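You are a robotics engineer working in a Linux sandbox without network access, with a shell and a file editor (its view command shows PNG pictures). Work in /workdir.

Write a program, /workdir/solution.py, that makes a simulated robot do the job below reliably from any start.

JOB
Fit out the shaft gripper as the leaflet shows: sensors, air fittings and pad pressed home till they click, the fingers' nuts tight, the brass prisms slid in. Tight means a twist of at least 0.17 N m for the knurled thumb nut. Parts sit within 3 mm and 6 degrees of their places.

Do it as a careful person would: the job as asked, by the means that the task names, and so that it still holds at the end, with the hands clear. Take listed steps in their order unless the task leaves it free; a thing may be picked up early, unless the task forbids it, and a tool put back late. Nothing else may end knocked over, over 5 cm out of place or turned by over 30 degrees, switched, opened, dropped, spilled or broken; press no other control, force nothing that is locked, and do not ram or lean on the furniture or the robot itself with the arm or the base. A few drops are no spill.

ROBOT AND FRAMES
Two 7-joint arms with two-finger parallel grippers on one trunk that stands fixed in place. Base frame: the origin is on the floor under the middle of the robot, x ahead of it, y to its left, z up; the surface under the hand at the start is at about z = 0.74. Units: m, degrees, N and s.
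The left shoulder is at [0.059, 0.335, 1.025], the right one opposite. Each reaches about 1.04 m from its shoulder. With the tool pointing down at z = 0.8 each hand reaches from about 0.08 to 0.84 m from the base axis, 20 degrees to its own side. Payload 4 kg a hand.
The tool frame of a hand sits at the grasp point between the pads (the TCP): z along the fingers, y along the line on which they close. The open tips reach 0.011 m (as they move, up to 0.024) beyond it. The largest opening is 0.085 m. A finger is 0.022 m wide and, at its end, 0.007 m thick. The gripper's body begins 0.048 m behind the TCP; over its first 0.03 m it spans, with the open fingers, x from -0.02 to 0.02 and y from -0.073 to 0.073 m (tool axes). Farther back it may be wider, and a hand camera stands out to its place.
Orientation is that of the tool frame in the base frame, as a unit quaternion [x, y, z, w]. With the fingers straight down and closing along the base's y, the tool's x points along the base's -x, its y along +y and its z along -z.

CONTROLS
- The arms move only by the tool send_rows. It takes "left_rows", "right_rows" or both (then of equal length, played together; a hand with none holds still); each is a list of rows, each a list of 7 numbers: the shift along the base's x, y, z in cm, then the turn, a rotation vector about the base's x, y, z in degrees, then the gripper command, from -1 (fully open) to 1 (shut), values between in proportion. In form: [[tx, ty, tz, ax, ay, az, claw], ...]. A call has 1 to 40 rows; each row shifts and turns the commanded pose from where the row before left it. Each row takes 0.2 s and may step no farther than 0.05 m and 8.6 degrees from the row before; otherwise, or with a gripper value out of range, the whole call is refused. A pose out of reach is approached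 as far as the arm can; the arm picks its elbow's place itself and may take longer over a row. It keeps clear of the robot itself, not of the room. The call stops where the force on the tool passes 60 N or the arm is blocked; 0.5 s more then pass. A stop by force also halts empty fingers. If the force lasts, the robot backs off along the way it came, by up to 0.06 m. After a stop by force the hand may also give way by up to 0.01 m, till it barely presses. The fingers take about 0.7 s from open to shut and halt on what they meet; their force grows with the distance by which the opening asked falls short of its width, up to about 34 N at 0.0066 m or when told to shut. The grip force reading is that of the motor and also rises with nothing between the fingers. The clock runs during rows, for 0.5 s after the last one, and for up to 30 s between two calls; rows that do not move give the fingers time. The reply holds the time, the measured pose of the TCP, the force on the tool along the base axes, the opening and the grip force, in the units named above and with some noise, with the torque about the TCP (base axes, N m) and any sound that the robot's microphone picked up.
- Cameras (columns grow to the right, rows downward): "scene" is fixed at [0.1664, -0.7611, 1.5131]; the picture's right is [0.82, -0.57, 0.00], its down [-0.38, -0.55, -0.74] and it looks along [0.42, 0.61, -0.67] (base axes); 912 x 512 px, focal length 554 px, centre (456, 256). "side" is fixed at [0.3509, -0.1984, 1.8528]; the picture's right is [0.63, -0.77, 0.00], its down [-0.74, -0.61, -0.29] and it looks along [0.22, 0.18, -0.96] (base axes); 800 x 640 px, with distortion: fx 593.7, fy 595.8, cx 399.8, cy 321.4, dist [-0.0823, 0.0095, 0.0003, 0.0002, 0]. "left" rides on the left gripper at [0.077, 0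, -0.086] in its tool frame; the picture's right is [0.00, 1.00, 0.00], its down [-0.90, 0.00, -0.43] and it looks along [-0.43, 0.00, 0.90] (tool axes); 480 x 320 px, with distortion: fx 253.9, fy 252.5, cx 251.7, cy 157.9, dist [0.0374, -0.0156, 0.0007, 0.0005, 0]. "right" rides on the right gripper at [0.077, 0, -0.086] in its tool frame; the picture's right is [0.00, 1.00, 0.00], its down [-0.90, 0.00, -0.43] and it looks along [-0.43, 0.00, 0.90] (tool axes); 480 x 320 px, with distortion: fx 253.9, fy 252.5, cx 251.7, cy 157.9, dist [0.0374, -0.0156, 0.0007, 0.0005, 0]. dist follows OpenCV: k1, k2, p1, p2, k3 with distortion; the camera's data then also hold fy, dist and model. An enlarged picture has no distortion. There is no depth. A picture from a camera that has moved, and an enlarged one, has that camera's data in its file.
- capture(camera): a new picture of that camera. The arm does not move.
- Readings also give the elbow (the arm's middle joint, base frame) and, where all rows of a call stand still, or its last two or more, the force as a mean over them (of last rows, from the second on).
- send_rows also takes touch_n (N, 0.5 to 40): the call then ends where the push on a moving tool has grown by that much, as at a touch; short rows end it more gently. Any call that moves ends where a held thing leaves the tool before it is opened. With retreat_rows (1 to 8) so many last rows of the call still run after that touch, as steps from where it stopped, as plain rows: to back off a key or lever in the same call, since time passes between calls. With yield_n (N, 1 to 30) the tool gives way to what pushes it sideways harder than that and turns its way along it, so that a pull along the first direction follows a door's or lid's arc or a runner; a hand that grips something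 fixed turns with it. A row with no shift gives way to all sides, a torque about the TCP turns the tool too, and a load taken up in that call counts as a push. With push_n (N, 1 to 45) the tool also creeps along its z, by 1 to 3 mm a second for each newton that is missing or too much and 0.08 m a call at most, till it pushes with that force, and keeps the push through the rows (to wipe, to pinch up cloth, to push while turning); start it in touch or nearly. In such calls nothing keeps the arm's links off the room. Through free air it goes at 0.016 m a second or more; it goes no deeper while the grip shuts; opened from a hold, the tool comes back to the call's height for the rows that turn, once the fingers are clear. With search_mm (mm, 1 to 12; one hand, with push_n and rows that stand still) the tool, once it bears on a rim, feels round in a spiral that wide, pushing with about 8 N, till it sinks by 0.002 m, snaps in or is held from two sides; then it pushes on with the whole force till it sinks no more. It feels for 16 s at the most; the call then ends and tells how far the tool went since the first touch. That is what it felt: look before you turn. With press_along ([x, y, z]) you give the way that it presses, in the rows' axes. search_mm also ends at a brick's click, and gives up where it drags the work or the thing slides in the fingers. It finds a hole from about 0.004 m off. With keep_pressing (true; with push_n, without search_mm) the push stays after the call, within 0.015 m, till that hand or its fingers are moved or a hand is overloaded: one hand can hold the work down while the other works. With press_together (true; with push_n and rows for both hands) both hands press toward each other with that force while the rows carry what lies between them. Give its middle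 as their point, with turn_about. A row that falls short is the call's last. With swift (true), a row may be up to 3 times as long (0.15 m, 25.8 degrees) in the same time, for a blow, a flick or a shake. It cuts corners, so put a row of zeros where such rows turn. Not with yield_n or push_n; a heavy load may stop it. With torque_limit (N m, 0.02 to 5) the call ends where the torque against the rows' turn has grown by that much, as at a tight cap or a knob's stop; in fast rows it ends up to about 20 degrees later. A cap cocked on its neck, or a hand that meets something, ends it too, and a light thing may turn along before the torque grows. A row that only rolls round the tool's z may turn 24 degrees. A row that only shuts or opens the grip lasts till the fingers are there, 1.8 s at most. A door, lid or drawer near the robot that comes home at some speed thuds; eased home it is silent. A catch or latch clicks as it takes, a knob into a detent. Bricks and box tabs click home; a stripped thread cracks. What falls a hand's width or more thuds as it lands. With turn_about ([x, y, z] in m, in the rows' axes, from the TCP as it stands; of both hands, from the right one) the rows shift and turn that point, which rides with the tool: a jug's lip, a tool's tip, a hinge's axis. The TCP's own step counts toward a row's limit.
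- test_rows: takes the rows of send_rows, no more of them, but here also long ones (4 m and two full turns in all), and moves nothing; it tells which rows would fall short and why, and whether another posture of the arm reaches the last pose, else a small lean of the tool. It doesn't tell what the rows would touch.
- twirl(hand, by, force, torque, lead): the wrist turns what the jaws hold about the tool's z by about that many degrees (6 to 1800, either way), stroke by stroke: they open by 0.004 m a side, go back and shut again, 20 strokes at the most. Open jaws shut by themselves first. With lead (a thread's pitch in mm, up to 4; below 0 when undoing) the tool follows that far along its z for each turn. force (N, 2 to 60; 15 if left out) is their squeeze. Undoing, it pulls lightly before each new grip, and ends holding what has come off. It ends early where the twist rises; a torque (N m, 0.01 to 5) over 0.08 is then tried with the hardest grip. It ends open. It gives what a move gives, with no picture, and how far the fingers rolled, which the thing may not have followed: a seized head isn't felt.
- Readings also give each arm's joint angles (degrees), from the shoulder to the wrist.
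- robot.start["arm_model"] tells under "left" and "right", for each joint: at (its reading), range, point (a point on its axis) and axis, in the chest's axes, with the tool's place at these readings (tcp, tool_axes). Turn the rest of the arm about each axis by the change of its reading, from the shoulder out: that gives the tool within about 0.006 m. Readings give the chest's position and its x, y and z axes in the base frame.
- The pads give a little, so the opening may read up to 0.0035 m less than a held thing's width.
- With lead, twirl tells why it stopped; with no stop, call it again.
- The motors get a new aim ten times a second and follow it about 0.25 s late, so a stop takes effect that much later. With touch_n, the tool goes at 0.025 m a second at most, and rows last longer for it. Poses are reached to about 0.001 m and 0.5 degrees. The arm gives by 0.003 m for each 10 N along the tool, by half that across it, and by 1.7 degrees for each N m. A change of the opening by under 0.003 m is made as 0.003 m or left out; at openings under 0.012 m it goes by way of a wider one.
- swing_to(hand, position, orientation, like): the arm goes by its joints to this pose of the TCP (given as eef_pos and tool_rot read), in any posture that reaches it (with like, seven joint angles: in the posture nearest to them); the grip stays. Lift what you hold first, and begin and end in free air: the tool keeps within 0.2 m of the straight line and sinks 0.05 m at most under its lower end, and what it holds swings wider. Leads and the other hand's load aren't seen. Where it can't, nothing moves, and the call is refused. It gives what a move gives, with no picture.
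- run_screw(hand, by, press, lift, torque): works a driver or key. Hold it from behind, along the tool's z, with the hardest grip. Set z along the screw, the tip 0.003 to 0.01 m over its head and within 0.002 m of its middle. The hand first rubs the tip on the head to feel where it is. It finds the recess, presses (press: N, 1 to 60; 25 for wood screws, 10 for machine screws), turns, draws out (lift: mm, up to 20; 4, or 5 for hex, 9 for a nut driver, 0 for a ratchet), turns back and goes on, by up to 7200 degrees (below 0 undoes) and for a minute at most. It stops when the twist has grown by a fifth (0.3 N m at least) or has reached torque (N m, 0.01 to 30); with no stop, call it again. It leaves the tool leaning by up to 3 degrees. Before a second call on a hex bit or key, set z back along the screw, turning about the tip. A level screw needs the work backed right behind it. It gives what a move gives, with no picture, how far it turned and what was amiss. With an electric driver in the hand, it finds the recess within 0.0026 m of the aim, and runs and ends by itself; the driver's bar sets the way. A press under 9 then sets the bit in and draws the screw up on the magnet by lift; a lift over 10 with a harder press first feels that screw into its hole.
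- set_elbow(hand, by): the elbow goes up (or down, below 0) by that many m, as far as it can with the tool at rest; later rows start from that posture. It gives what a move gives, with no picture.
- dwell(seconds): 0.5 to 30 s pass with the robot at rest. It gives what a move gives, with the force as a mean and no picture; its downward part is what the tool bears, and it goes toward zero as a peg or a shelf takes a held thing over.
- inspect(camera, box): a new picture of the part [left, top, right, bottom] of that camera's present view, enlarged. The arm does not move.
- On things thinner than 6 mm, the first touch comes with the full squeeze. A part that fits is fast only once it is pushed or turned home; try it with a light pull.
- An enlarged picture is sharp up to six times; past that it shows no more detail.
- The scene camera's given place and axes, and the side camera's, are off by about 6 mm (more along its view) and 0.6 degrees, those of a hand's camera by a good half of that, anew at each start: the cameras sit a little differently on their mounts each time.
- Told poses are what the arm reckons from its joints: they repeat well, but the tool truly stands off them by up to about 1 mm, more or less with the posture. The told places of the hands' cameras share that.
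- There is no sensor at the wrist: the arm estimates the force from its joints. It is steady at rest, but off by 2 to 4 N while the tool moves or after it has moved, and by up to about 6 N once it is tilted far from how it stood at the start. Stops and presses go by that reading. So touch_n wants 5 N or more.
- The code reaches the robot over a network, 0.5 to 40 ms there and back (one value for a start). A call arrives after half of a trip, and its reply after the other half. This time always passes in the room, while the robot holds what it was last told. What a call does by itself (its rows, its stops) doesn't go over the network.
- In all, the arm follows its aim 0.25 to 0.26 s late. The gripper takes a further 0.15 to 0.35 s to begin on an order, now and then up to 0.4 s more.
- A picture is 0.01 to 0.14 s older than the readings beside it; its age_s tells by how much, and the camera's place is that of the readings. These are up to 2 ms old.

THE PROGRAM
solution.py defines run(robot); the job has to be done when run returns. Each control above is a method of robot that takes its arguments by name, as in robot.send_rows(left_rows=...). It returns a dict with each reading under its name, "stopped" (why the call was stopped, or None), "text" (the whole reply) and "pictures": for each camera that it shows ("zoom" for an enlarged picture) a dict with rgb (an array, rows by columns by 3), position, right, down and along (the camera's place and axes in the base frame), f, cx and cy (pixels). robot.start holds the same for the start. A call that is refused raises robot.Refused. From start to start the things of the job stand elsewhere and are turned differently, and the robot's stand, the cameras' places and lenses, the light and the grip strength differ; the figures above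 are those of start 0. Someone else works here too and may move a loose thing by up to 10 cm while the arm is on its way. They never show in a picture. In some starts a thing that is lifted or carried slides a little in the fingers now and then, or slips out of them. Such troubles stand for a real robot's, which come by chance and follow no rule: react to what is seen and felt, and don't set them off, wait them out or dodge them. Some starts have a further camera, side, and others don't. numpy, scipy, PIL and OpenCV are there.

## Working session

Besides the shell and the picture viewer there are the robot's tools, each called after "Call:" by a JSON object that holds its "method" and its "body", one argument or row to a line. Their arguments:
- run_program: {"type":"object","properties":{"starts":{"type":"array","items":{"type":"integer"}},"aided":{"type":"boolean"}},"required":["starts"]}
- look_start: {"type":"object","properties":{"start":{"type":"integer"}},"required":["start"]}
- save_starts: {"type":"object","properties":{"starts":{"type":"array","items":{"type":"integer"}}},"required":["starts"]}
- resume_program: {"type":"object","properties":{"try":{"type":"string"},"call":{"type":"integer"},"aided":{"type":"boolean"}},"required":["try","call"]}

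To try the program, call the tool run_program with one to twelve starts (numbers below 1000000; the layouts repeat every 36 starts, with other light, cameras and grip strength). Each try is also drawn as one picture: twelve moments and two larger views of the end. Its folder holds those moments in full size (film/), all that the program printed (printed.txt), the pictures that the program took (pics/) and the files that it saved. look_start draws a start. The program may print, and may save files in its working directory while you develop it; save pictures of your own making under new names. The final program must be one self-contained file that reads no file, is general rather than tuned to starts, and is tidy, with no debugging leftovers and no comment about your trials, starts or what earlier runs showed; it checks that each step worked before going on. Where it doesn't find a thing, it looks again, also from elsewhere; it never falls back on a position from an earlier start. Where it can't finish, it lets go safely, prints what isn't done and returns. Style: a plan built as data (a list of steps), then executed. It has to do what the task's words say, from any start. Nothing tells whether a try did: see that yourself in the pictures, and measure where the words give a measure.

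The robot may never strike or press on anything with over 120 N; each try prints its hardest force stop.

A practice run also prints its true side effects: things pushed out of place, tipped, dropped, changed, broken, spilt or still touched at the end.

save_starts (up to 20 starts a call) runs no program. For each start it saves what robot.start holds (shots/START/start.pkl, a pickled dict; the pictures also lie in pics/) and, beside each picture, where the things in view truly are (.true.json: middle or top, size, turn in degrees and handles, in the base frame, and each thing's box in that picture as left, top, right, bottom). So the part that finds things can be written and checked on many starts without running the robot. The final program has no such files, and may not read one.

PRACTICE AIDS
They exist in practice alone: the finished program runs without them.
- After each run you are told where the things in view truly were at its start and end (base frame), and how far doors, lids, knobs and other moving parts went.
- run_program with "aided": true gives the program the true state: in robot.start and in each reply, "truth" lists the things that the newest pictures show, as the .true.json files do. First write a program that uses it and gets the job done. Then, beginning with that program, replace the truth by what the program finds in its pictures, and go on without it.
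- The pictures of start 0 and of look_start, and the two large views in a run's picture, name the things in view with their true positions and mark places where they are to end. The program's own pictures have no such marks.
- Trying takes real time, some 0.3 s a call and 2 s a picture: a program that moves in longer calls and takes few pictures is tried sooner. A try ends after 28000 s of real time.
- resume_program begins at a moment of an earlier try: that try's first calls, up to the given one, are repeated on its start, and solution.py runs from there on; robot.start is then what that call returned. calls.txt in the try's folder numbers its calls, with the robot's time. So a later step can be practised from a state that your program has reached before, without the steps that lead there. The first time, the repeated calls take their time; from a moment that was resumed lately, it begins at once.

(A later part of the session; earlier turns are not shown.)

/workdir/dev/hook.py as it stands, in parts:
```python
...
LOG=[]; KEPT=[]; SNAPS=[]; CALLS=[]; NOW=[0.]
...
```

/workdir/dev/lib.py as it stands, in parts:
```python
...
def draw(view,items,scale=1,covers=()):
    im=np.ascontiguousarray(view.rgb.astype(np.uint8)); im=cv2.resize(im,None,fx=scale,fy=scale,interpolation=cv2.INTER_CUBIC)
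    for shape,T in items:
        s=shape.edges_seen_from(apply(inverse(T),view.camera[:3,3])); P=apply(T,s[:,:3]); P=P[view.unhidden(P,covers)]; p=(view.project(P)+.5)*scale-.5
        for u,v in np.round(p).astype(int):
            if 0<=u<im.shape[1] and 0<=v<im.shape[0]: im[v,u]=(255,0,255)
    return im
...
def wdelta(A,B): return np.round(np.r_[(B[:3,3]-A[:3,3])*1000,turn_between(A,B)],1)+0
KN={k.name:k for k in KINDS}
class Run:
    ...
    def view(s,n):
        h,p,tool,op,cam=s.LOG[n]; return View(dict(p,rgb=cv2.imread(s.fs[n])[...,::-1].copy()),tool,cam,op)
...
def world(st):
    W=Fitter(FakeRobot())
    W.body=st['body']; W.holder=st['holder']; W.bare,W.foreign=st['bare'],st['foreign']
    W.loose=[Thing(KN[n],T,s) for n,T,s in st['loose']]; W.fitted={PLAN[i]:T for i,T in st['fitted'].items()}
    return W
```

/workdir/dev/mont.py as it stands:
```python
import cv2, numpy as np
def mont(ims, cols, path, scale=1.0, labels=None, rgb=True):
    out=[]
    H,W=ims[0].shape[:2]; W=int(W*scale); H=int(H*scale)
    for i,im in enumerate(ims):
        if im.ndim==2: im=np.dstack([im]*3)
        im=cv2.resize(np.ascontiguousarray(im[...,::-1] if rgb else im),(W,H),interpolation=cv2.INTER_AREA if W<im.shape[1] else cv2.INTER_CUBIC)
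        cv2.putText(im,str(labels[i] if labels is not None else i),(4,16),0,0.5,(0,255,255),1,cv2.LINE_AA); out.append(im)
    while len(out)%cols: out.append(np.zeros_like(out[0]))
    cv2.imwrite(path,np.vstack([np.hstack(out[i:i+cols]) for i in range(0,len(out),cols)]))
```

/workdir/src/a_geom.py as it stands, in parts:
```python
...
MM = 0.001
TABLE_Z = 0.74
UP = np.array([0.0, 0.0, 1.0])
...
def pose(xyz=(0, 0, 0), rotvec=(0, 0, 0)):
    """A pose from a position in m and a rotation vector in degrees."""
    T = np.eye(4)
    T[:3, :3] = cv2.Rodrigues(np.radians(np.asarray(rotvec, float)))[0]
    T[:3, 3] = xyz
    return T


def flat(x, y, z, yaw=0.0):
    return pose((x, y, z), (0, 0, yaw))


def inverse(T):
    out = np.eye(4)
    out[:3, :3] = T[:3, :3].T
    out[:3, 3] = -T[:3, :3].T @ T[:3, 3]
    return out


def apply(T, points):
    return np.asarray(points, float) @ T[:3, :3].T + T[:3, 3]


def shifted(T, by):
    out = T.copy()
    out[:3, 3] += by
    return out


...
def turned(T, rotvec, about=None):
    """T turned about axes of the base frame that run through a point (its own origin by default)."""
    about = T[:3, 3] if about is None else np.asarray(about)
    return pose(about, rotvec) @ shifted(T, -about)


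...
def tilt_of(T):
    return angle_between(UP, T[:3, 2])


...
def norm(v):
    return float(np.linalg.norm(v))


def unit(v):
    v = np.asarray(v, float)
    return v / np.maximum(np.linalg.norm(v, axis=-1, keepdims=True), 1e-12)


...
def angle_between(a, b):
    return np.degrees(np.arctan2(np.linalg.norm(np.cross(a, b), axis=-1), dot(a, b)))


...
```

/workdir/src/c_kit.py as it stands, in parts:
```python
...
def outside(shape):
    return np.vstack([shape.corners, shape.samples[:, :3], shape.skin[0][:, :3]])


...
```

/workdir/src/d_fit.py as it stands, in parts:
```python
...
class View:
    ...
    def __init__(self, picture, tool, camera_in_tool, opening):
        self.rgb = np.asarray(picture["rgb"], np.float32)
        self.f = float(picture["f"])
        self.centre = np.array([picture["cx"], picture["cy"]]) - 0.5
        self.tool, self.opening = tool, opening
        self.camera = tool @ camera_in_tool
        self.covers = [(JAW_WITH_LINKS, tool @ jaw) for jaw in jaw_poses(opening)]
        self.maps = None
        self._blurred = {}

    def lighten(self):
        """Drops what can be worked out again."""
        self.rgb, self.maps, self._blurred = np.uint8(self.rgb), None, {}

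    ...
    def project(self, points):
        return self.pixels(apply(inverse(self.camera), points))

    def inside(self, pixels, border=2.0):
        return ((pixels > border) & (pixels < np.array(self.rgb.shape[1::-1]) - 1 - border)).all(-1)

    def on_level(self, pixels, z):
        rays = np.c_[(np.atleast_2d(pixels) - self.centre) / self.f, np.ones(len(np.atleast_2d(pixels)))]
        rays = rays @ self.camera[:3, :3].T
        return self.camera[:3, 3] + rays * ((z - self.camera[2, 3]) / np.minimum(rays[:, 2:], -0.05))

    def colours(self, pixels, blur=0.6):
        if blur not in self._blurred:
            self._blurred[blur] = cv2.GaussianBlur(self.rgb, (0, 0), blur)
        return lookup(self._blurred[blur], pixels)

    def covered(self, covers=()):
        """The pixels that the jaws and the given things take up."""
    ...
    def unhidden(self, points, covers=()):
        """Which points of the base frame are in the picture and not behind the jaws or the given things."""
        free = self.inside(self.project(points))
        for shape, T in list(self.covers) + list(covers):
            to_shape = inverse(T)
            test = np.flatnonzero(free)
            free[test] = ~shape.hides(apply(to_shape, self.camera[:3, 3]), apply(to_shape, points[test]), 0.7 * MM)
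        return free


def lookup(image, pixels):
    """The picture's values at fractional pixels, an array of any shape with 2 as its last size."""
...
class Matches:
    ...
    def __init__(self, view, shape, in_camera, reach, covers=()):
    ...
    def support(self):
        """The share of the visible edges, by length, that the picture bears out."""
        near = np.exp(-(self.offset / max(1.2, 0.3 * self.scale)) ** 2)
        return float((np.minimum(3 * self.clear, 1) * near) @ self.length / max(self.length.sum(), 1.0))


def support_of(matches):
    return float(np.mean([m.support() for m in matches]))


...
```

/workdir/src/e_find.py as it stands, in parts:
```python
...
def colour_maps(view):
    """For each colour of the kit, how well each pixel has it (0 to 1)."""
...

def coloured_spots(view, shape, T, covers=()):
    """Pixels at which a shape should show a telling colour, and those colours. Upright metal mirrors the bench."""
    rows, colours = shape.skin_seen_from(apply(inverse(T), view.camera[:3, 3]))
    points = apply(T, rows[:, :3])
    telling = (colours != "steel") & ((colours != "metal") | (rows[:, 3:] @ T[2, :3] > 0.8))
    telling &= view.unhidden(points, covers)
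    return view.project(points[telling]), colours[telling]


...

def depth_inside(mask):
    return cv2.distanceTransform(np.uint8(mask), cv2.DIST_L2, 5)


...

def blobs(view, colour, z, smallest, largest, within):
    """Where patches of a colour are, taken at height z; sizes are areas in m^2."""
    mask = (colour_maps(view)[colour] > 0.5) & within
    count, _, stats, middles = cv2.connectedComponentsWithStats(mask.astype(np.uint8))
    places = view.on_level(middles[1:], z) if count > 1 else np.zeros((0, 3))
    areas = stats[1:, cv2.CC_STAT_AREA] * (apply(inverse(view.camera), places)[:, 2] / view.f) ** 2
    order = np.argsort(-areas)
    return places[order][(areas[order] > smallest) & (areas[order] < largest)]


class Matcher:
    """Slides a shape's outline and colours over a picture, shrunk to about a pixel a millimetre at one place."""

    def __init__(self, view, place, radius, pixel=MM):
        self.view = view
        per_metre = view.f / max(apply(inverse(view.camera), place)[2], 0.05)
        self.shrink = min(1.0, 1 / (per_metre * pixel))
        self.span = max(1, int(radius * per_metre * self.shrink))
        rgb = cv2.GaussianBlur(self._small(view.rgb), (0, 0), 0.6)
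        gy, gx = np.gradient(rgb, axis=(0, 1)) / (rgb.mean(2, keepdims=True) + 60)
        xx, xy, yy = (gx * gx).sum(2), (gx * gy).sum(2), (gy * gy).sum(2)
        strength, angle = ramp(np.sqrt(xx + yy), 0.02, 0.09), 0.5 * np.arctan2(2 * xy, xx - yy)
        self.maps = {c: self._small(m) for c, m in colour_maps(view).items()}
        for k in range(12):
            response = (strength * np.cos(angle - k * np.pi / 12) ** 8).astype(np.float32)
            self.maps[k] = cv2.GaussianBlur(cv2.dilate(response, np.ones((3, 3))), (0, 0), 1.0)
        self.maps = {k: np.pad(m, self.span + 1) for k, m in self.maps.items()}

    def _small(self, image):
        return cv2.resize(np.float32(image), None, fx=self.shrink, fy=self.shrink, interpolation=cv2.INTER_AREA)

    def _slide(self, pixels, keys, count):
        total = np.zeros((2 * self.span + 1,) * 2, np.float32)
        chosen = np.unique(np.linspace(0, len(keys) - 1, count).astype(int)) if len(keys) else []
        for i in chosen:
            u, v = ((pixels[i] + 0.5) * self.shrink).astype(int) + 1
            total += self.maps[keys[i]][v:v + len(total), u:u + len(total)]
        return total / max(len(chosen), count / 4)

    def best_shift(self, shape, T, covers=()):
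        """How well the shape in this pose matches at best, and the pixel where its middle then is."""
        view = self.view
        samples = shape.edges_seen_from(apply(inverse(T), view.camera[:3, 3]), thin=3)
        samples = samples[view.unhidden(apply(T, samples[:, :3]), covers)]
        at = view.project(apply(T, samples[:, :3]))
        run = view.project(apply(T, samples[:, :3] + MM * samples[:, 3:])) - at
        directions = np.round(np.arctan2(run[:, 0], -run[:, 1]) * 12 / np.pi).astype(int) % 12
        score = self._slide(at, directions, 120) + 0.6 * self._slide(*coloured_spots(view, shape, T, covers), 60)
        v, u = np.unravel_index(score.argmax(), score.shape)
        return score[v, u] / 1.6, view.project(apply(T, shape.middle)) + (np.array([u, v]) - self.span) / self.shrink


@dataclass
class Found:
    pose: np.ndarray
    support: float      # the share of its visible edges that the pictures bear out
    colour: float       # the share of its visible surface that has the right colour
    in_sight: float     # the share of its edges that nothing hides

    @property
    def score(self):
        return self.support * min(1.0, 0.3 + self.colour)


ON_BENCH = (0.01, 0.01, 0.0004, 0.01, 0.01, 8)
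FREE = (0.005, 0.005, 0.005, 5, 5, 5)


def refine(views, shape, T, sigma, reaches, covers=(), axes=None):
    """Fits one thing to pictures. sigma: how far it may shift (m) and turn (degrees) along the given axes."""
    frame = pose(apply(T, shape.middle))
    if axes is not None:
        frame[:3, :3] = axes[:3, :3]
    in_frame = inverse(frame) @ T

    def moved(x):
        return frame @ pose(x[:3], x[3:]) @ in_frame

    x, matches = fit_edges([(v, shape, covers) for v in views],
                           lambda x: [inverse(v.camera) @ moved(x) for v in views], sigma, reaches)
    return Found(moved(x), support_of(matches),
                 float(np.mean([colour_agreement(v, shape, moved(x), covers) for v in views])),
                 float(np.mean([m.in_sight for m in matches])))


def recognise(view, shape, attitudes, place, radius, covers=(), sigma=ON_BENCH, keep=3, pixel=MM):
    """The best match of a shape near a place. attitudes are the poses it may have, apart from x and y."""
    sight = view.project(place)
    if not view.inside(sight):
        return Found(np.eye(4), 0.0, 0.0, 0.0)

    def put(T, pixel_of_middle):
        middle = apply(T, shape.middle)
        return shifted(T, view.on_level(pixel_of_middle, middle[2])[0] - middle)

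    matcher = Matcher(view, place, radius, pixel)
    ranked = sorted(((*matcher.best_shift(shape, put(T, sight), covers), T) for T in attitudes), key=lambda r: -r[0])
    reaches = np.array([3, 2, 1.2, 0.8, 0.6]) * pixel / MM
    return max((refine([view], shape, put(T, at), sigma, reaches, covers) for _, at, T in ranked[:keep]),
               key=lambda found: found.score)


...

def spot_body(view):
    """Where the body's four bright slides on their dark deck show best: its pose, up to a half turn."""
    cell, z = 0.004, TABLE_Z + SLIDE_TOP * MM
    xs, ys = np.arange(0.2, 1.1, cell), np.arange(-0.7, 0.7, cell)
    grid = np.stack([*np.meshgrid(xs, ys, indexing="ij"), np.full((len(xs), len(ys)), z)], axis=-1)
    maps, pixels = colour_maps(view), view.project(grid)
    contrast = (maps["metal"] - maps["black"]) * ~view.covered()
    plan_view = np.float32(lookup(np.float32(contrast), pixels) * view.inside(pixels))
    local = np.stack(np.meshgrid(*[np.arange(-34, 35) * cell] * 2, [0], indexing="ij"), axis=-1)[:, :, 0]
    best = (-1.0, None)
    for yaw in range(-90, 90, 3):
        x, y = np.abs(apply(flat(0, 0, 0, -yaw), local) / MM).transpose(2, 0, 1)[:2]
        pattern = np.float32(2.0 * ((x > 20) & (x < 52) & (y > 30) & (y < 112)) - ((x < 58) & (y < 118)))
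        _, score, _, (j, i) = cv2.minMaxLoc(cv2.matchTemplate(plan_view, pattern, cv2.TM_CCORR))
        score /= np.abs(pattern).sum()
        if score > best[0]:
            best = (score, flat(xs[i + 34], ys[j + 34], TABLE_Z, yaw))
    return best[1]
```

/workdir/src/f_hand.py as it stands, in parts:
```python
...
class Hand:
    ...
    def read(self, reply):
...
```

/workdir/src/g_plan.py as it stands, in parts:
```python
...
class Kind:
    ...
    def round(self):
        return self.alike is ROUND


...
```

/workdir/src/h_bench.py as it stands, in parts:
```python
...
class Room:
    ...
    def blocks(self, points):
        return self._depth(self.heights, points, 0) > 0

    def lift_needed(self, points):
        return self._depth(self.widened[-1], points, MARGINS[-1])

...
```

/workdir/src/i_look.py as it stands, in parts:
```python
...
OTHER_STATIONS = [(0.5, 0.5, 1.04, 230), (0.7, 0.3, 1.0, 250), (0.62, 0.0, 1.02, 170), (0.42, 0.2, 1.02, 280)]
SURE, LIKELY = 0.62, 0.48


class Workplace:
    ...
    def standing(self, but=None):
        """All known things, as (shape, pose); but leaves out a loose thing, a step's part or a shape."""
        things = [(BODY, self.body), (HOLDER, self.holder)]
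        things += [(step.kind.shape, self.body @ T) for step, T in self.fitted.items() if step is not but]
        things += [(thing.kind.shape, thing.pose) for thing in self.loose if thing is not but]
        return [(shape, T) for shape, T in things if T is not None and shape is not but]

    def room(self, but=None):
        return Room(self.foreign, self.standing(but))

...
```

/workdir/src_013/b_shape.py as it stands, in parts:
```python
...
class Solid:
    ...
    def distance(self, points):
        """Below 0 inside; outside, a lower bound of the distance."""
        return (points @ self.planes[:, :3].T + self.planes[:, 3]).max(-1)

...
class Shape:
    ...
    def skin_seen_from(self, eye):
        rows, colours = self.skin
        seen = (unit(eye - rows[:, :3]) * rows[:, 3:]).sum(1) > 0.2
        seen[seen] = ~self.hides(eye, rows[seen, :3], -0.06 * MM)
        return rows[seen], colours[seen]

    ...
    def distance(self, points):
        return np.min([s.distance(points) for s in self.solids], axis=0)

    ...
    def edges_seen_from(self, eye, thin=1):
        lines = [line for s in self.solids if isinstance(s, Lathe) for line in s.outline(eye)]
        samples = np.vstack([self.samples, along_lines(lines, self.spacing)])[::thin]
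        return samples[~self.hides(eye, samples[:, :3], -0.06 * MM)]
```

View /workdir/v/a.png

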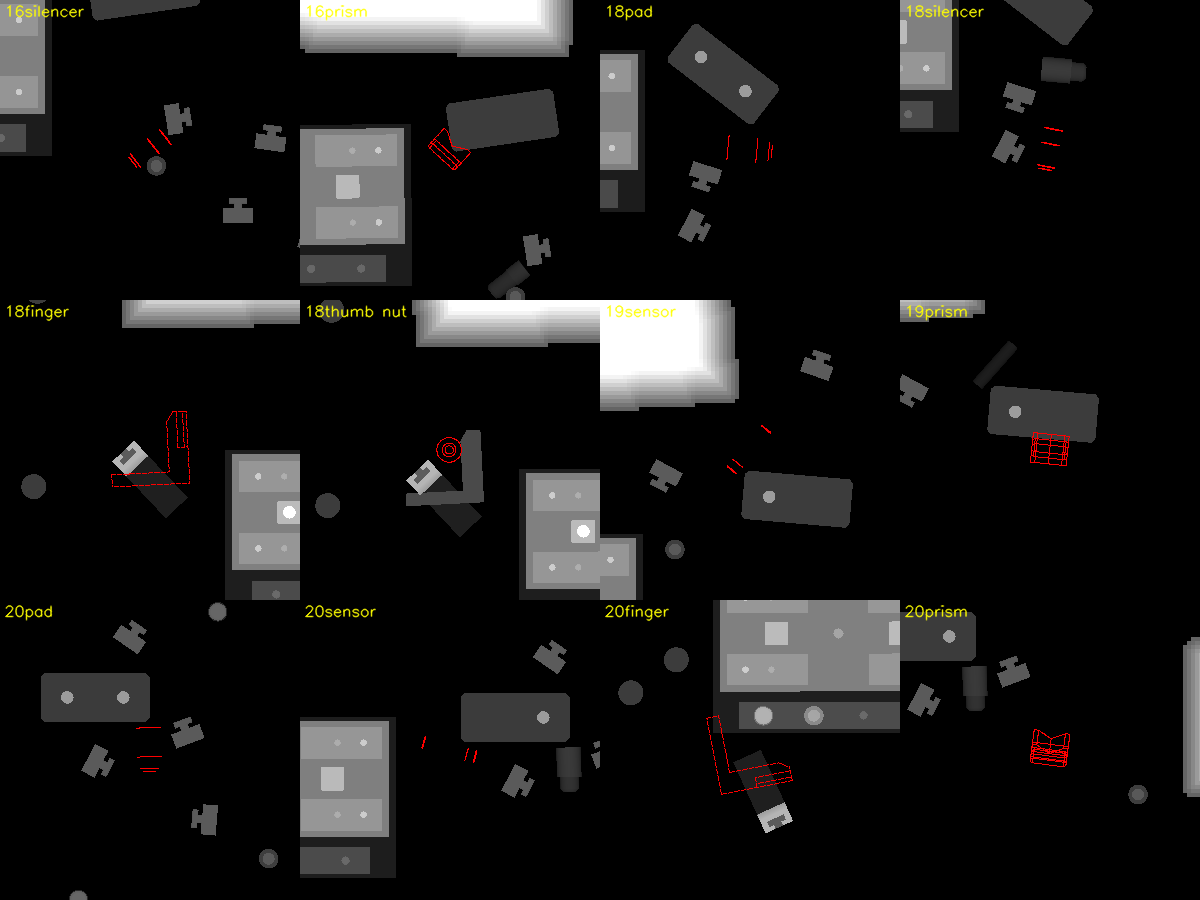

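```bash
cd /workdir/dev && cat > t_bv.py <<'EOF'
from lib import *
ims=[];labs=[]
for r in sorted(glob.glob('/workdir/runs/018*')):
    R=Run(r.split('/')[-1]); ks=[k for k in R.KEPT if k[0]=='bodyview'][::3]; seen=set()
    for k in ks:
        if k[2] in seen or (r[-2:]=='19' and k[2]=='sensor'): continue
        seen.add(k[2]); ims.append(np.uint8(R.view(k[1]).rgb)); labs.append(f'{r[-2:]} {k[1]} {k[2]}')
print(labs)
mont(ims,4,'/workdir/v/a.png',.8,labs)
EOF
rm -f ../v/a.png; python t_bv.py
```

```text
['16 76 sensor', '17 91 sensor', '17 138 throttle valve', '17 177 finger', '18 96 sensor', '18 222 prism', '19 64 pad', '19 321 throttle valve', '19 369 thumb nut', '20 133 silencer', '20 186 thumb nut']
```

View /workdir/v/a.png

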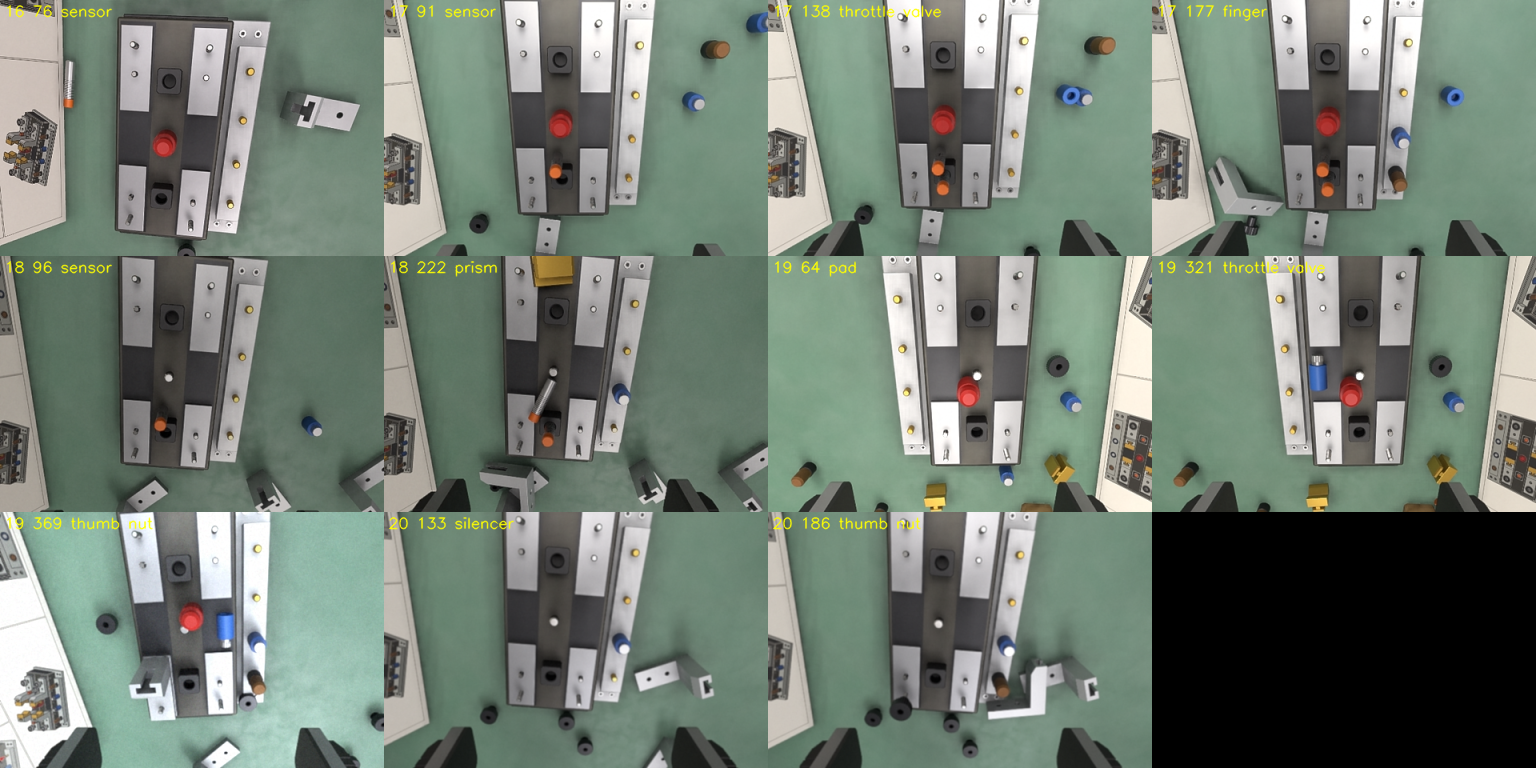

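```bash
cd /workdir && python - <<'EOF'
p='src/e_find.py'; s=open(p).read()
old=s[s.index("def blobs("):s.index("class Matcher:")]
new='''def changed(view, earlier, known):
    """The pixels that show something new since an earlier picture from the same place, known things apart."""
    pixels = np.dstack(np.indices(view.rgb.shape[:2])[::-1])
    then = earlier.project(view.on_level(pixels.reshape(-1, 2), TABLE_Z)).reshape(pixels.shape)
    gain = np.log((view.colours(pixels, 1.0) + 20) / (earlier.colours(then, 1.0) + 20.0))
    gain -= np.median(gain, axis=(0, 1))
    new = (np.abs(gain.mean(-1)) + 2 * np.ptp(gain, axis=-1) > 0.25) & (colour_maps(view)["green"] < 0.6)
    return cv2.morphologyEx(np.uint8(new & earlier.inside(then) & ~view.covered(known)), cv2.MORPH_OPEN, np.ones((3, 3)))


def blobs(view, mask, z, smallest, largest):
    """Where the patches of a mask are, taken at height z, the largest first; sizes are areas in m^2."""
    count, _, stats, middles = cv2.connectedComponentsWithStats(np.uint8(mask))
    places = view.on_level(middles[1:], z) if count > 1 else np.zeros((0, 3))
    areas = stats[1:, cv2.CC_STAT_AREA] * (apply(inverse(view.camera), places)[:, 2] / view.f) ** 2
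    wanted = (areas > smallest) & (areas < largest) & view.inside(middles[1:], 15)
    return places[wanted][np.argsort(-areas[wanted])]


'''
s=s.replace(old,new)
open(p,'w').write(s)
EOF
cd dev && cat > t_chg.py <<'EOF'
from lib import *
ims=[];labs=[]
for r,which,sel in (('018_start18',4,(0,1,5)),('018_start19',-1,(0,1,5)),('018_start20',-1,(0,1,4)),('018_start16',0,(1,4,5))):
    R=Run(r); k=[k for k in R.KEPT if k[0]=='search' and k[3] is None][which]; W=world(k[4])
    whole=[n for n,l in enumerate(R.LOG) if l[1]['f']<300]
    pairs=[(n,m) for n in whole if k[1]<=n<k[1]+22 for m in whole if m<R.SNAPS[0]['pic'] and np.abs(R.LOG[n][2]-R.LOG[m][2]).max()<.02]
    for i in sel:
        n,m=pairs[i]; v,e=R.view(n),R.view(m); e.lighten()
        c=changed(v,e,W.standing()[2:]); im=np.uint8(v.rgb).copy()
        cv2.drawContours(im,cv2.findContours(cv2.dilate(c,np.ones((3,3))),cv2.RETR_LIST,1)[0],-1,(255,0,255),1); ims.append(im); labs.append(f'{r[-2:]} {n} {m}'); print(labs[-1],wdelta(v.tool,e.tool))
mont(ims,3,'/workdir/v/a.png',1,labs)
EOF
rm -f ../v/a.png; python t_chg.py
```

```text
18 291 5 [ 0.1  0.2 -0.9 -0.5  0.   0.4]
18 293 21 [ 0.1 -0.3 -0.1  0.1  0.3 -0.2]
18 304 49 [ 0.5 -0.8 -1.4 -0.2 -0.2 -0.5]
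19 385 5 [-0.2  0.3  0.1 -0.3  0.2  0.1]
19 386 19 [-0.2 -1.  -0.3  0.  -0.1 -0.2]
19 397 46 [ 0.7 -0.7  1.  -0.5 -0.3 -0.5]
20 235 5 [-1.4 -0.4  0.7  0.2 -0.4  0.1]
20 236 17 [ 0.3 -0.4 -0.1 -0.1  0.3 -0.3]
20 243 26 [-1.4  0.6 -0.4  0.2 -0.1 -0.1]
16 110 16 [-0.5  0.1 -0.2  0.   0.   0. ]
16 117 30 [-0.2 -0.5 -0.2 -0.1 -0.2  0.3]
16 118 45 [ 0.7 -0.6  0.2  0.1  0.1 -0.1]
```

View /workdir/v/a.png

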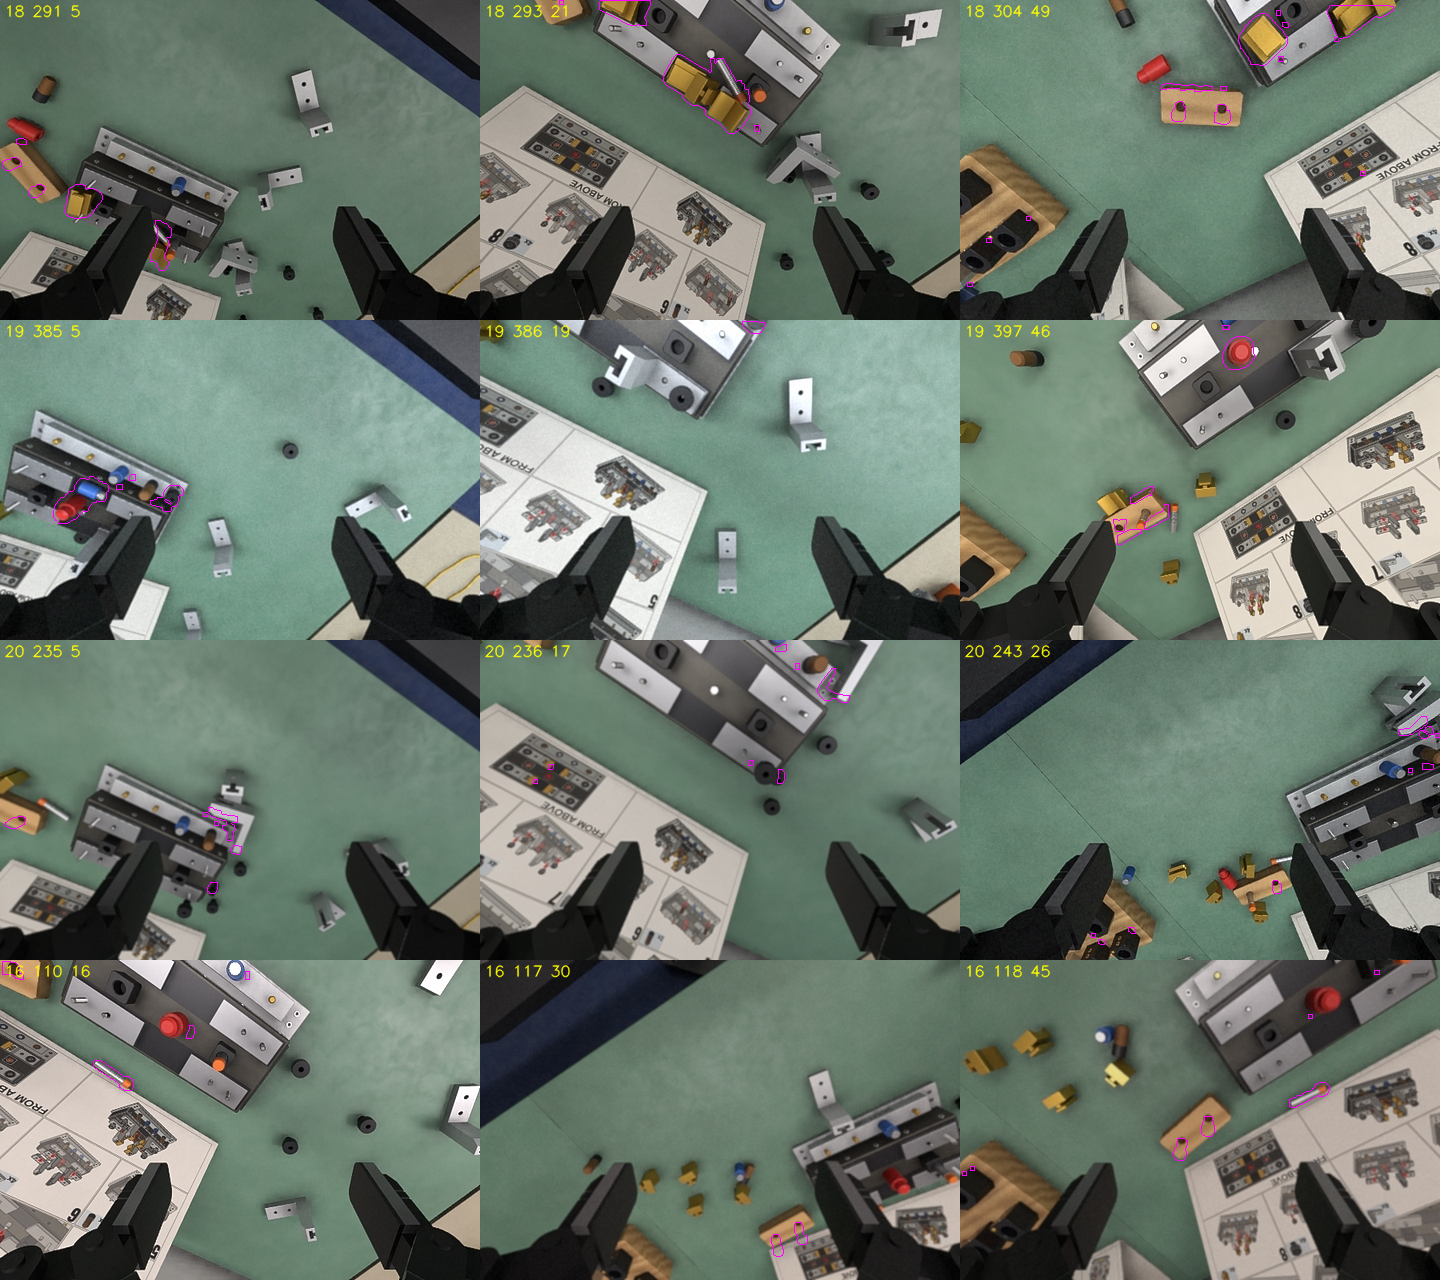

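```bash
cd /workdir && python - <<'EOF'
p='src/e_find.py'; s=open(p).read()
old=s[s.index("def recognise("):s.index("def spot_body")]
new='''def best_matches(view, shape, attitudes, place, radius, covers, count, pixel):
    """The poses near a place in which a shape matches best. attitudes are those it may have, apart from x and y."""
    sight = view.project(place)
    if not view.inside(sight):
        return []

    def put(T, pixel_of_middle):
        middle = apply(T, shape.middle)
        return shifted(T, view.on_level(pixel_of_middle, middle[2])[0] - middle)

    matcher = Matcher(view, place, radius, pixel)
    ranked = sorted(((*matcher.best_shift(shape, put(T, sight), covers), T) for T in attitudes), key=lambda r: -r[0])
    return [put(T, at) for _, at, T in ranked[:count]]


def recognise(view, shape, attitudes, place, radius, covers=(), sigma=ON_BENCH, pixel=MM):
    reaches = np.array([3, 2, 1.2, 0.8, 0.6]) * pixel / MM
    return best_of(refine([view], shape, T, sigma, reaches, covers)
                   for T in best_matches(view, shape, attitudes, place, radius, covers, 3, pixel))


def all_round(T, step):
    return [flat(0, 0, 0, yaw) @ T for yaw in np.arange(0, 359.9, step)]


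@cache
def any_way_up(spin_step):
    return [T for tilt in range(0, 181, 15) for spin in all_round(np.eye(4), spin_step)
            for T in all_round(pose(rotvec=(0, tilt, 0)) @ spin, 360 / max(1, round(24 * np.sin(np.radians(tilt)))))]


def locate(views, shape, attitudes, places, covers):
    """The best fit to several pictures of a shape that may lie any way up near one of some places."""
    best, pixel = NOTHING, shape.radius / 16
    covers = [(other, T) for other, T in covers if norm(T[:3, 3] - places[0]) < other.radius + 0.12]
    for view, place in itertools.product(views, places):
        there = [shifted(T, place - apply(T, shape.middle)) for T in attitudes]
        fits = [refine([view], shape, T, FREE, np.array([3, 2, 2, 1.5, 1, 0.6]) * pixel / MM, covers)
                for T in best_matches(view, shape, there, place, shape.radius + 0.01, (), 10 + len(there) // 100, pixel)]
        for fit in sorted(fits, key=lambda found: -found.score)[:3]:
            ray = unit(apply(fit.pose, shape.middle) - view.camera[:3, 3])
            best = best_of([best] + [refine(views, shape, shifted(fit.pose, depth * MM * ray), FREE, (3, 2, 1.5, 1, 0.6), covers)
                                     for depth in range(-24, 25, 4)])
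        if best.score > SURE:
            break
    return best


'''
s=s.replace(old,new)
s=s.replace('''ON_BENCH = (0.01''','''def best_of(fits):
    return max(fits, key=lambda found: found.score, default=NOTHING)


NOTHING = Found(np.eye(4), 0.0, 0.0, 0.0)
SURE, LIKELY = 0.62, 0.48
ON_BENCH = (0.01''')
open(p,'w').write(s)
p='src/d_fit.py'; s=open(p).read()
s=s.replace("    return float(np.mean([m.support() for m in matches]))","    return float(np.average([m.support() for m in matches], weights=[m.in_sight + 0.01 for m in matches]))")
open(p,'w').write(s)
p='src/i_look.py'; s=open(p).read()
s=s.replace("SURE, LIKELY = 0.62, 0.48\n","")
open(p,'w').write(s)
EOF
cd dev && cat > t_loc.py <<'EOF'
from lib import *
C=[(16,76,'sensor',(.807,-.031,.746)),(17,91,'sensor',(.636,.062,.819)),(17,177,'finger',(.75,.131,.765)),(18,222,'sensor',(.642,.104,.802)),(18,222,'prism',(.637,-.029,.808)),
(18,286,'prism',(.668,.062,.804)),(18,286,'prism',(.668,.122,.817)),(18,222,'finger',(.691,.271,.762)),(19,64,'pad',(.637,-.018,.813)),(19,321,'throttle valve',(.595,-.03,.80)),(19,369,'thumb nut',(.557,.083,.764)),(20,186,'finger',(.524,.161,.767)),(20,186,'thumb nut',(.667,.163,.83))]
rng=np.random.default_rng(int(sys.argv[1]) if len(sys.argv)>1 else 0); ims=[];labs=[]; RR={}
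for s,n,kn,c in C:
    R=RR.setdefault(s,None) or Run(f'018_start{s}'); RR[s]=R
    ks=[k for k in R.KEPT if k[0]=='bodyview' and n<=k[1]<=n+4]; W=world(ks[0][3]); kind=KN[kn]; c=np.array(c)
    W.loose=[t for t in W.loose if not(t.kind is kind and norm(t.middle-c)<.02 and tilt_of(t.pose)>30)]
    views=[R.view(k[1]) for k in ks]; room=W.room()
    eye=np.array([.45,.05,1.12]); ray=c+rng.normal(0,.005,3)-eye
    P=[eye+ray*(TABLE_Z+z*MM-eye[2])/ray[2] for z in (15,40,70,100)]
    P=[p for p in P if room.lift_needed(p[None])>-.035 and not room.blocks(p[None]+(0,0,.012))] or P
    t=time.time(); f=locate(views,kind.shape,any_way_up(360 if kind.round else 15),P[::-1],W.standing())
    print(s,n,kn,len(P),'score %.2f %.2f %.2f'%(f.score,f.colour,f.in_sight),np.round((apply(f.pose,kind.shape.middle)-c)*1000),round(tilt_of(f.pose)),'%.0fs'%(time.time()-t),flush=True)
    for v in views[:2]:
        u=np.clip(v.project(c).astype(int),(60,60),(420,260))*2; ims.append(draw(v,[(kind.shape,f.pose)],2)[u[1]-120:u[1]+120,u[0]-120:u[0]+120]); labs.append(f'{s} {f.score:.2f}')
mont(ims,8,'/workdir/v/a.png',.8,labs)
EOF
rm -f ../v/a.png; python t_loc.py
```

```text
16 76 sensor 2 score 0.66 0.92 1.00 [ 2. -1. -7.] 86 11s
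17 91 sensor 2 score 0.70 0.96 1.00 [ 0. -0.  0.] 0 5s
17 177 finger 1 score 0.67 0.50 0.59 [  0.  -2. -14.] 137 29s
18 222 sensor 2 score 0.65 0.88 0.81 [ 2.  2. -2.] 64 5s
18 222 prism 3 score 0.79 0.96 0.91 [ 0. -0.  2.] 76 23s
18 286 prism 4 score 0.68 0.95 1.00 [-2. 26.  9.] 25 23s
18 286 prism 4 score 0.74 0.95 1.00 [ 0. -1.  0.] 109 24s
18 222 finger 2 score 0.82 0.76 0.63 [ 0. -1.  2.] 101 25s
19 64 pad 2 score 0.86 0.99 0.96 [-15. -28. -12.] 179 5s
19 321 throttle valve 2 score 0.69 0.95 1.00 [-8.  4.  3.] 92 5s
19 369 thumb nut 2 score 0.83 0.78 0.80 [ 0.  0. -1.] 4 10s
20 186 finger 2 score 0.96 0.93 0.17 [ 67. -23.  -3.] 176 28s
20 186 thumb nut 4 score 0.63 0.94 0.85 [ 1.  3. -2.] 21 5s
```

View /workdir/v/a.png

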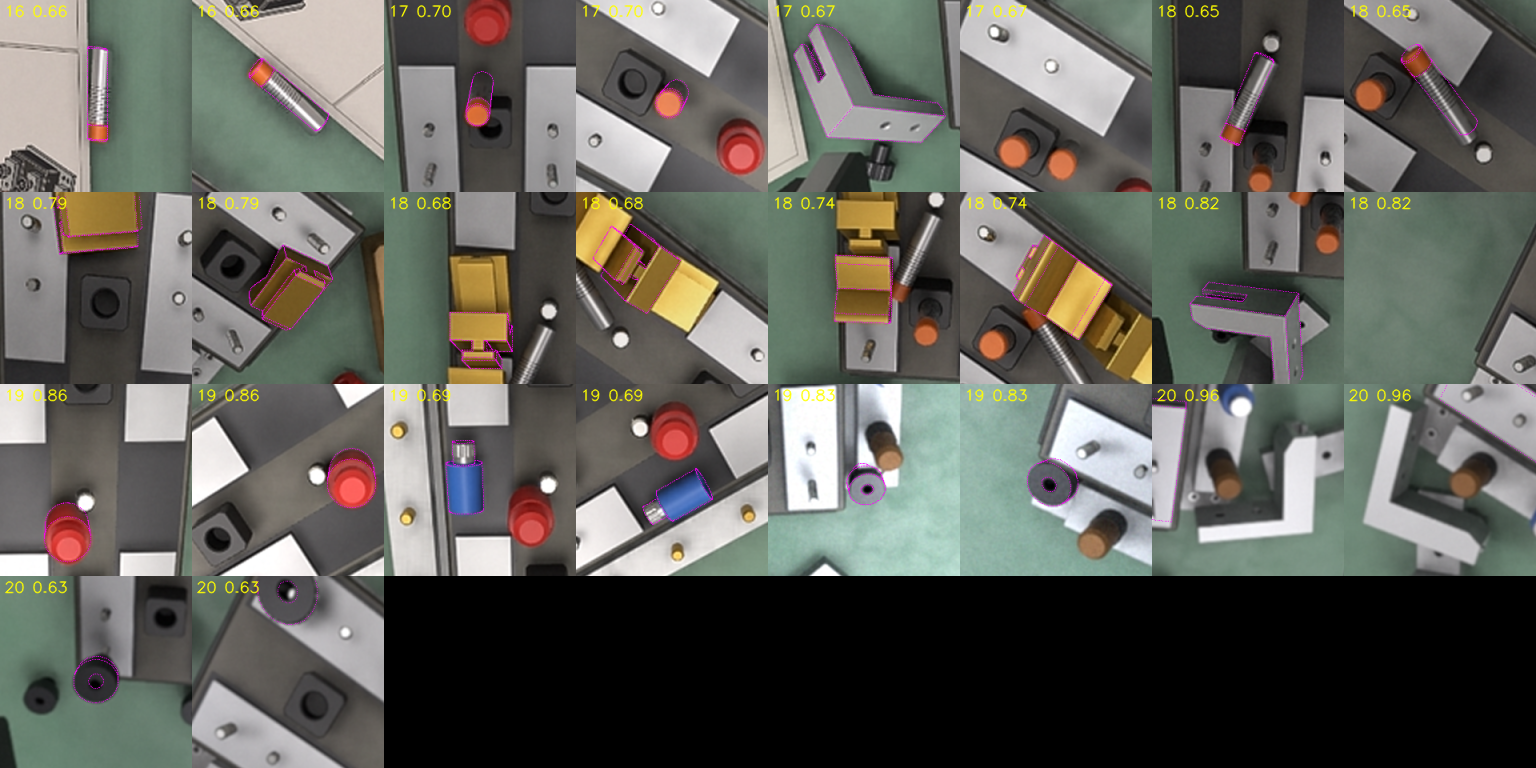

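```bash
cd /workdir && python - <<'EOF'
p='src/e_find.py'; s=open(p).read()
old=s[s.index("def coloured_spots("):s.index("def depth_inside")]
new='''def coloured_spots(view, T, skin, covers):
    """Pixels at which a surface should show a telling colour, and those colours. Upright metal mirrors the bench."""
    rows, colours = skin
    points = apply(T, rows[:, :3])
    telling = (colours != "steel") & ((colours != "metal") | (rows[:, 3:] @ T[2, :3] > 0.8))
    telling &= view.unhidden(points, covers)
    return view.project(points[telling]), colours[telling]


def colour_agreement(view, shape, T, covers):
    pixels, colours = coloured_spots(view, T, shape.skin_seen_from(apply(inverse(T), view.eye)), covers)
    maps = colour_maps(view)
    return (sum(lookup(maps[c], pixels[colours == c]).sum() for c in set(colours)) + 1) / (len(colours) + 2)


'''
s=s.replace(old,new)
old=s[s.index("        self.maps = {c: self._small(m)"):s.index("@dataclass\nclass Found")]
new='''        maps = {c: self._small(m) for c, m in colour_maps(view).items()}
        for k in range(12):
            response = (strength * np.cos(angle - k * np.pi / 12) ** 8).astype(np.float32)
            maps[k] = cv2.GaussianBlur(cv2.dilate(response, np.ones((3, 3))), (0, 0), 1.0)
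        self.layer = {key: i for i, key in enumerate(maps)}
        self.windows = np.lib.stride_tricks.sliding_window_view(
            np.array([np.pad(m, self.span + 1) for m in maps.values()]), (2 * self.span + 1,) * 2, axis=(1, 2))
        self.aspect = cache(lambda *eye: (shape.edges_seen_from(np.array(eye), 3), shape.skin_seen_from(np.array(eye))))

    def _small(self, image):
        return cv2.resize(np.float32(image), None, fx=self.shrink, fy=self.shrink, interpolation=cv2.INTER_AREA)

    def _slide(self, pixels, keys, count):
        chosen = np.linspace(0, len(keys) - 1, min(count, len(keys))).astype(int)
        u, v = ((pixels[chosen] + 0.5) * self.shrink).astype(int).T + 1
        return self.windows[[self.layer[key] for key in keys[chosen]], v, u].sum(0) / max(len(chosen), count / 4)

    def best_shift(self, T, covers):
        """How well the shape in this pose matches at best, and the pixel where its middle then is."""
        view = self.view
        samples, skin = self.aspect(*np.round(apply(inverse(T), view.eye), 4))
        samples = samples[view.unhidden(apply(T, samples[:, :3]), covers)]
        at = view.project(apply(T, samples[:, :3]))
        run = view.project(apply(T, samples[:, :3] + MM * samples[:, 3:])) - at
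        directions = np.round(np.arctan2(run[:, 0], -run[:, 1]) * 12 / np.pi).astype(int) % 12
        score = self._slide(at, directions, 120) + 0.6 * self._slide(*coloured_spots(view, T, skin, covers), 60)
        v, u = np.unravel_index(score.argmax(), score.shape)
        return score[v, u], view.project(apply(T, self.shape.middle)) + (np.array([u, v]) - self.span) / self.shrink


'''
s=s.replace(old,new)
s=s.replace('''    def __init__(self, view, place, radius, pixel=MM):
        self.view = view
''','''    def __init__(self, view, shape, place, radius, pixel):
        self.view, self.shape = view, shape
''').replace("Matcher(view, place, radius, pixel)","Matcher(view, shape, place, radius, pixel)").replace("matcher.best_shift(shape, put","matcher.best_shift(put")
s=s.replace('''    in_sight: float     # the share of its edges that nothing hides

    @property
    def score(self):
        return self.support * min(1.0, 0.3 + self.colour)
''','''    in_sight: float     # the share of its edges that nothing hides
    length: float       # that of its visible edges, mm

    @property
    def score(self):
        return self.support * min(1.0, 0.3 + self.colour)

    @property
    def evidence(self):
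        return (self.score - 0.35) * self.length
''').replace("Found(np.eye(4), 0.0, 0.0, 0.0)","Found(np.eye(4), 0.0, 0.0, 0.0, 0.0)")
s=s.replace("                 float(np.mean([m.in_sight for m in matches])))","                 float(np.mean([m.in_sight for m in matches])), sum(m.length.sum() / m.scale for m in matches))")
old=s[s.index("@cache\ndef any_way_up"):s.index("def spot_body")]
new='''def tipped(direction):
    """The least turn that takes the z axis to a direction."""
    return pose(rotvec=unit(np.cross(UP, direction) + (0, 1e-9, 0)) * angle_between(UP, np.asarray(direction)))


@cache
def any_way_up(is_round):
    spins = {tilt: 1 if is_round else max(1, round(24 * np.sin(np.radians(tilt)))) for tilt in range(0, 181, 15)}
    return [T for tilt, count in spins.items() for spin in all_round(np.eye(4), 360 / count)
            for T in all_round(pose(rotvec=(0, tilt, 0)) @ spin, 15)]


def sunk(shape, T, things):
    """How deep a shape would be in the bench or in other things."""
    points = apply(T, outside(shape))
    return max([TABLE_Z - points[:, 2].min()] + [-other.distance(apply(inverse(P), points)).min() for other, P in things])


def locate(views, shape, attitudes, places, covers):
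    """The best fit to several pictures of a shape that may lie any way up near one of some places."""
    pixel, reaches, joint = shape.radius / 16, np.array([3, 2, 1.5, 1, 0.6]), [NOTHING]
    covers = [(other, T) for other, T in covers if norm(T[:3, 3] - places[0]) < other.radius + 0.12]

    def likeliest(fits, deepest):
        return sorted((f for f in fits if sunk(shape, f.pose, covers) < deepest), key=lambda f: -f.evidence)

    for view in views:
        guesses = []
        for place in places:
            facing = shifted(tipped(view.eye - place), place)
            there = [facing @ T @ pose(-shape.middle) for T in attitudes]
            guesses += best_matches(view, shape, there, place, shape.radius + 0.005, (), 10 + len(there) // 200, pixel)
        for fit in likeliest((refine([view], shape, T, FREE, reaches * pixel / MM, covers) for T in guesses), 0.03)[:3]:
            ray = unit(apply(fit.pose, shape.middle) - view.eye)
            along = (shifted(fit.pose, depth * MM * ray) for depth in range(-36, 37, 4))
            joint += [refine(views, shape, T, FREE, reaches, covers) for T in along if abs(sunk(shape, T, covers)) < 0.008]
    best = max([NOTHING] + likeliest(joint, 0.005), key=lambda f: f.evidence)
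    nudged = (turned(best.pose, turn, apply(best.pose, shape.middle)) for turn in itertools.product((-8, 0, 8), (-8, 0, 8), [0]))
    return max([best] + likeliest((refine(views, shape, T, FREE, reaches, covers) for T in nudged), 0.005),
               key=lambda f: f.evidence)


'''
s=s.replace(old,new)
open(p,'w').write(s)
p='src/d_fit.py'; s=open(p).read()
s=s.replace("        self.camera = tool @ camera_in_tool\n","        self.camera = tool @ camera_in_tool\n        self.eye = self.camera[:3, 3]\n").replace("return self.camera[:3, 3] + rays * ((z - self.camera[2, 3])","return self.eye + rays * ((z - self.eye[2])").replace("apply(to_shape, self.camera[:3, 3])","apply(to_shape, self.eye)")
open(p,'w').write(s)
EOF
cd dev; sed -i 's/any_way_up(360 if kind.round else 15)/any_way_up(kind.round)/' t_loc.py; rm -f ../v/a.png; python t_loc.py
```

```text
16 76 sensor 2 score 0.00 0.00 0.00 [-807.   31. -719.] 0 9s
17 91 sensor 2 score 0.71 0.95 1.00 [0. 0. 0.] 0 13s
17 177 finger 1 score 0.67 0.50 0.59 [  0.  -2. -14.] 137 30s
18 222 sensor 2 score 0.57 0.92 0.95 [ 1.  0. -1.] 72 13s
18 222 prism 3 score 0.79 0.96 0.91 [ 0. -0.  2.] 76 83s
18 286 prism 4 score 0.69 0.94 1.00 [-2. 25. 10.] 21 82s
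18 286 prism 4 score 0.73 0.94 1.00 [-0. -1. -0.] 73 93s
18 222 finger 2 score 0.82 0.76 0.63 [ 0. -1.  2.] 101 50s
19 64 pad 2 score 0.83 0.99 0.99 [-15. -28.   3.] 0 12s
19 321 throttle valve 2 score 0.69 0.94 1.00 [-8.  4.  3.] 93 9s
19 369 thumb nut 2 score 0.83 0.77 0.80 [ 0.  0. -1.] 4 19s
20 186 finger 2 score 0.76 0.98 1.00 [-0. -1.  1.] 90 74s
20 186 thumb nut 4 score 0.70 0.92 0.89 [-0. -0. -0.] 2 20s
```

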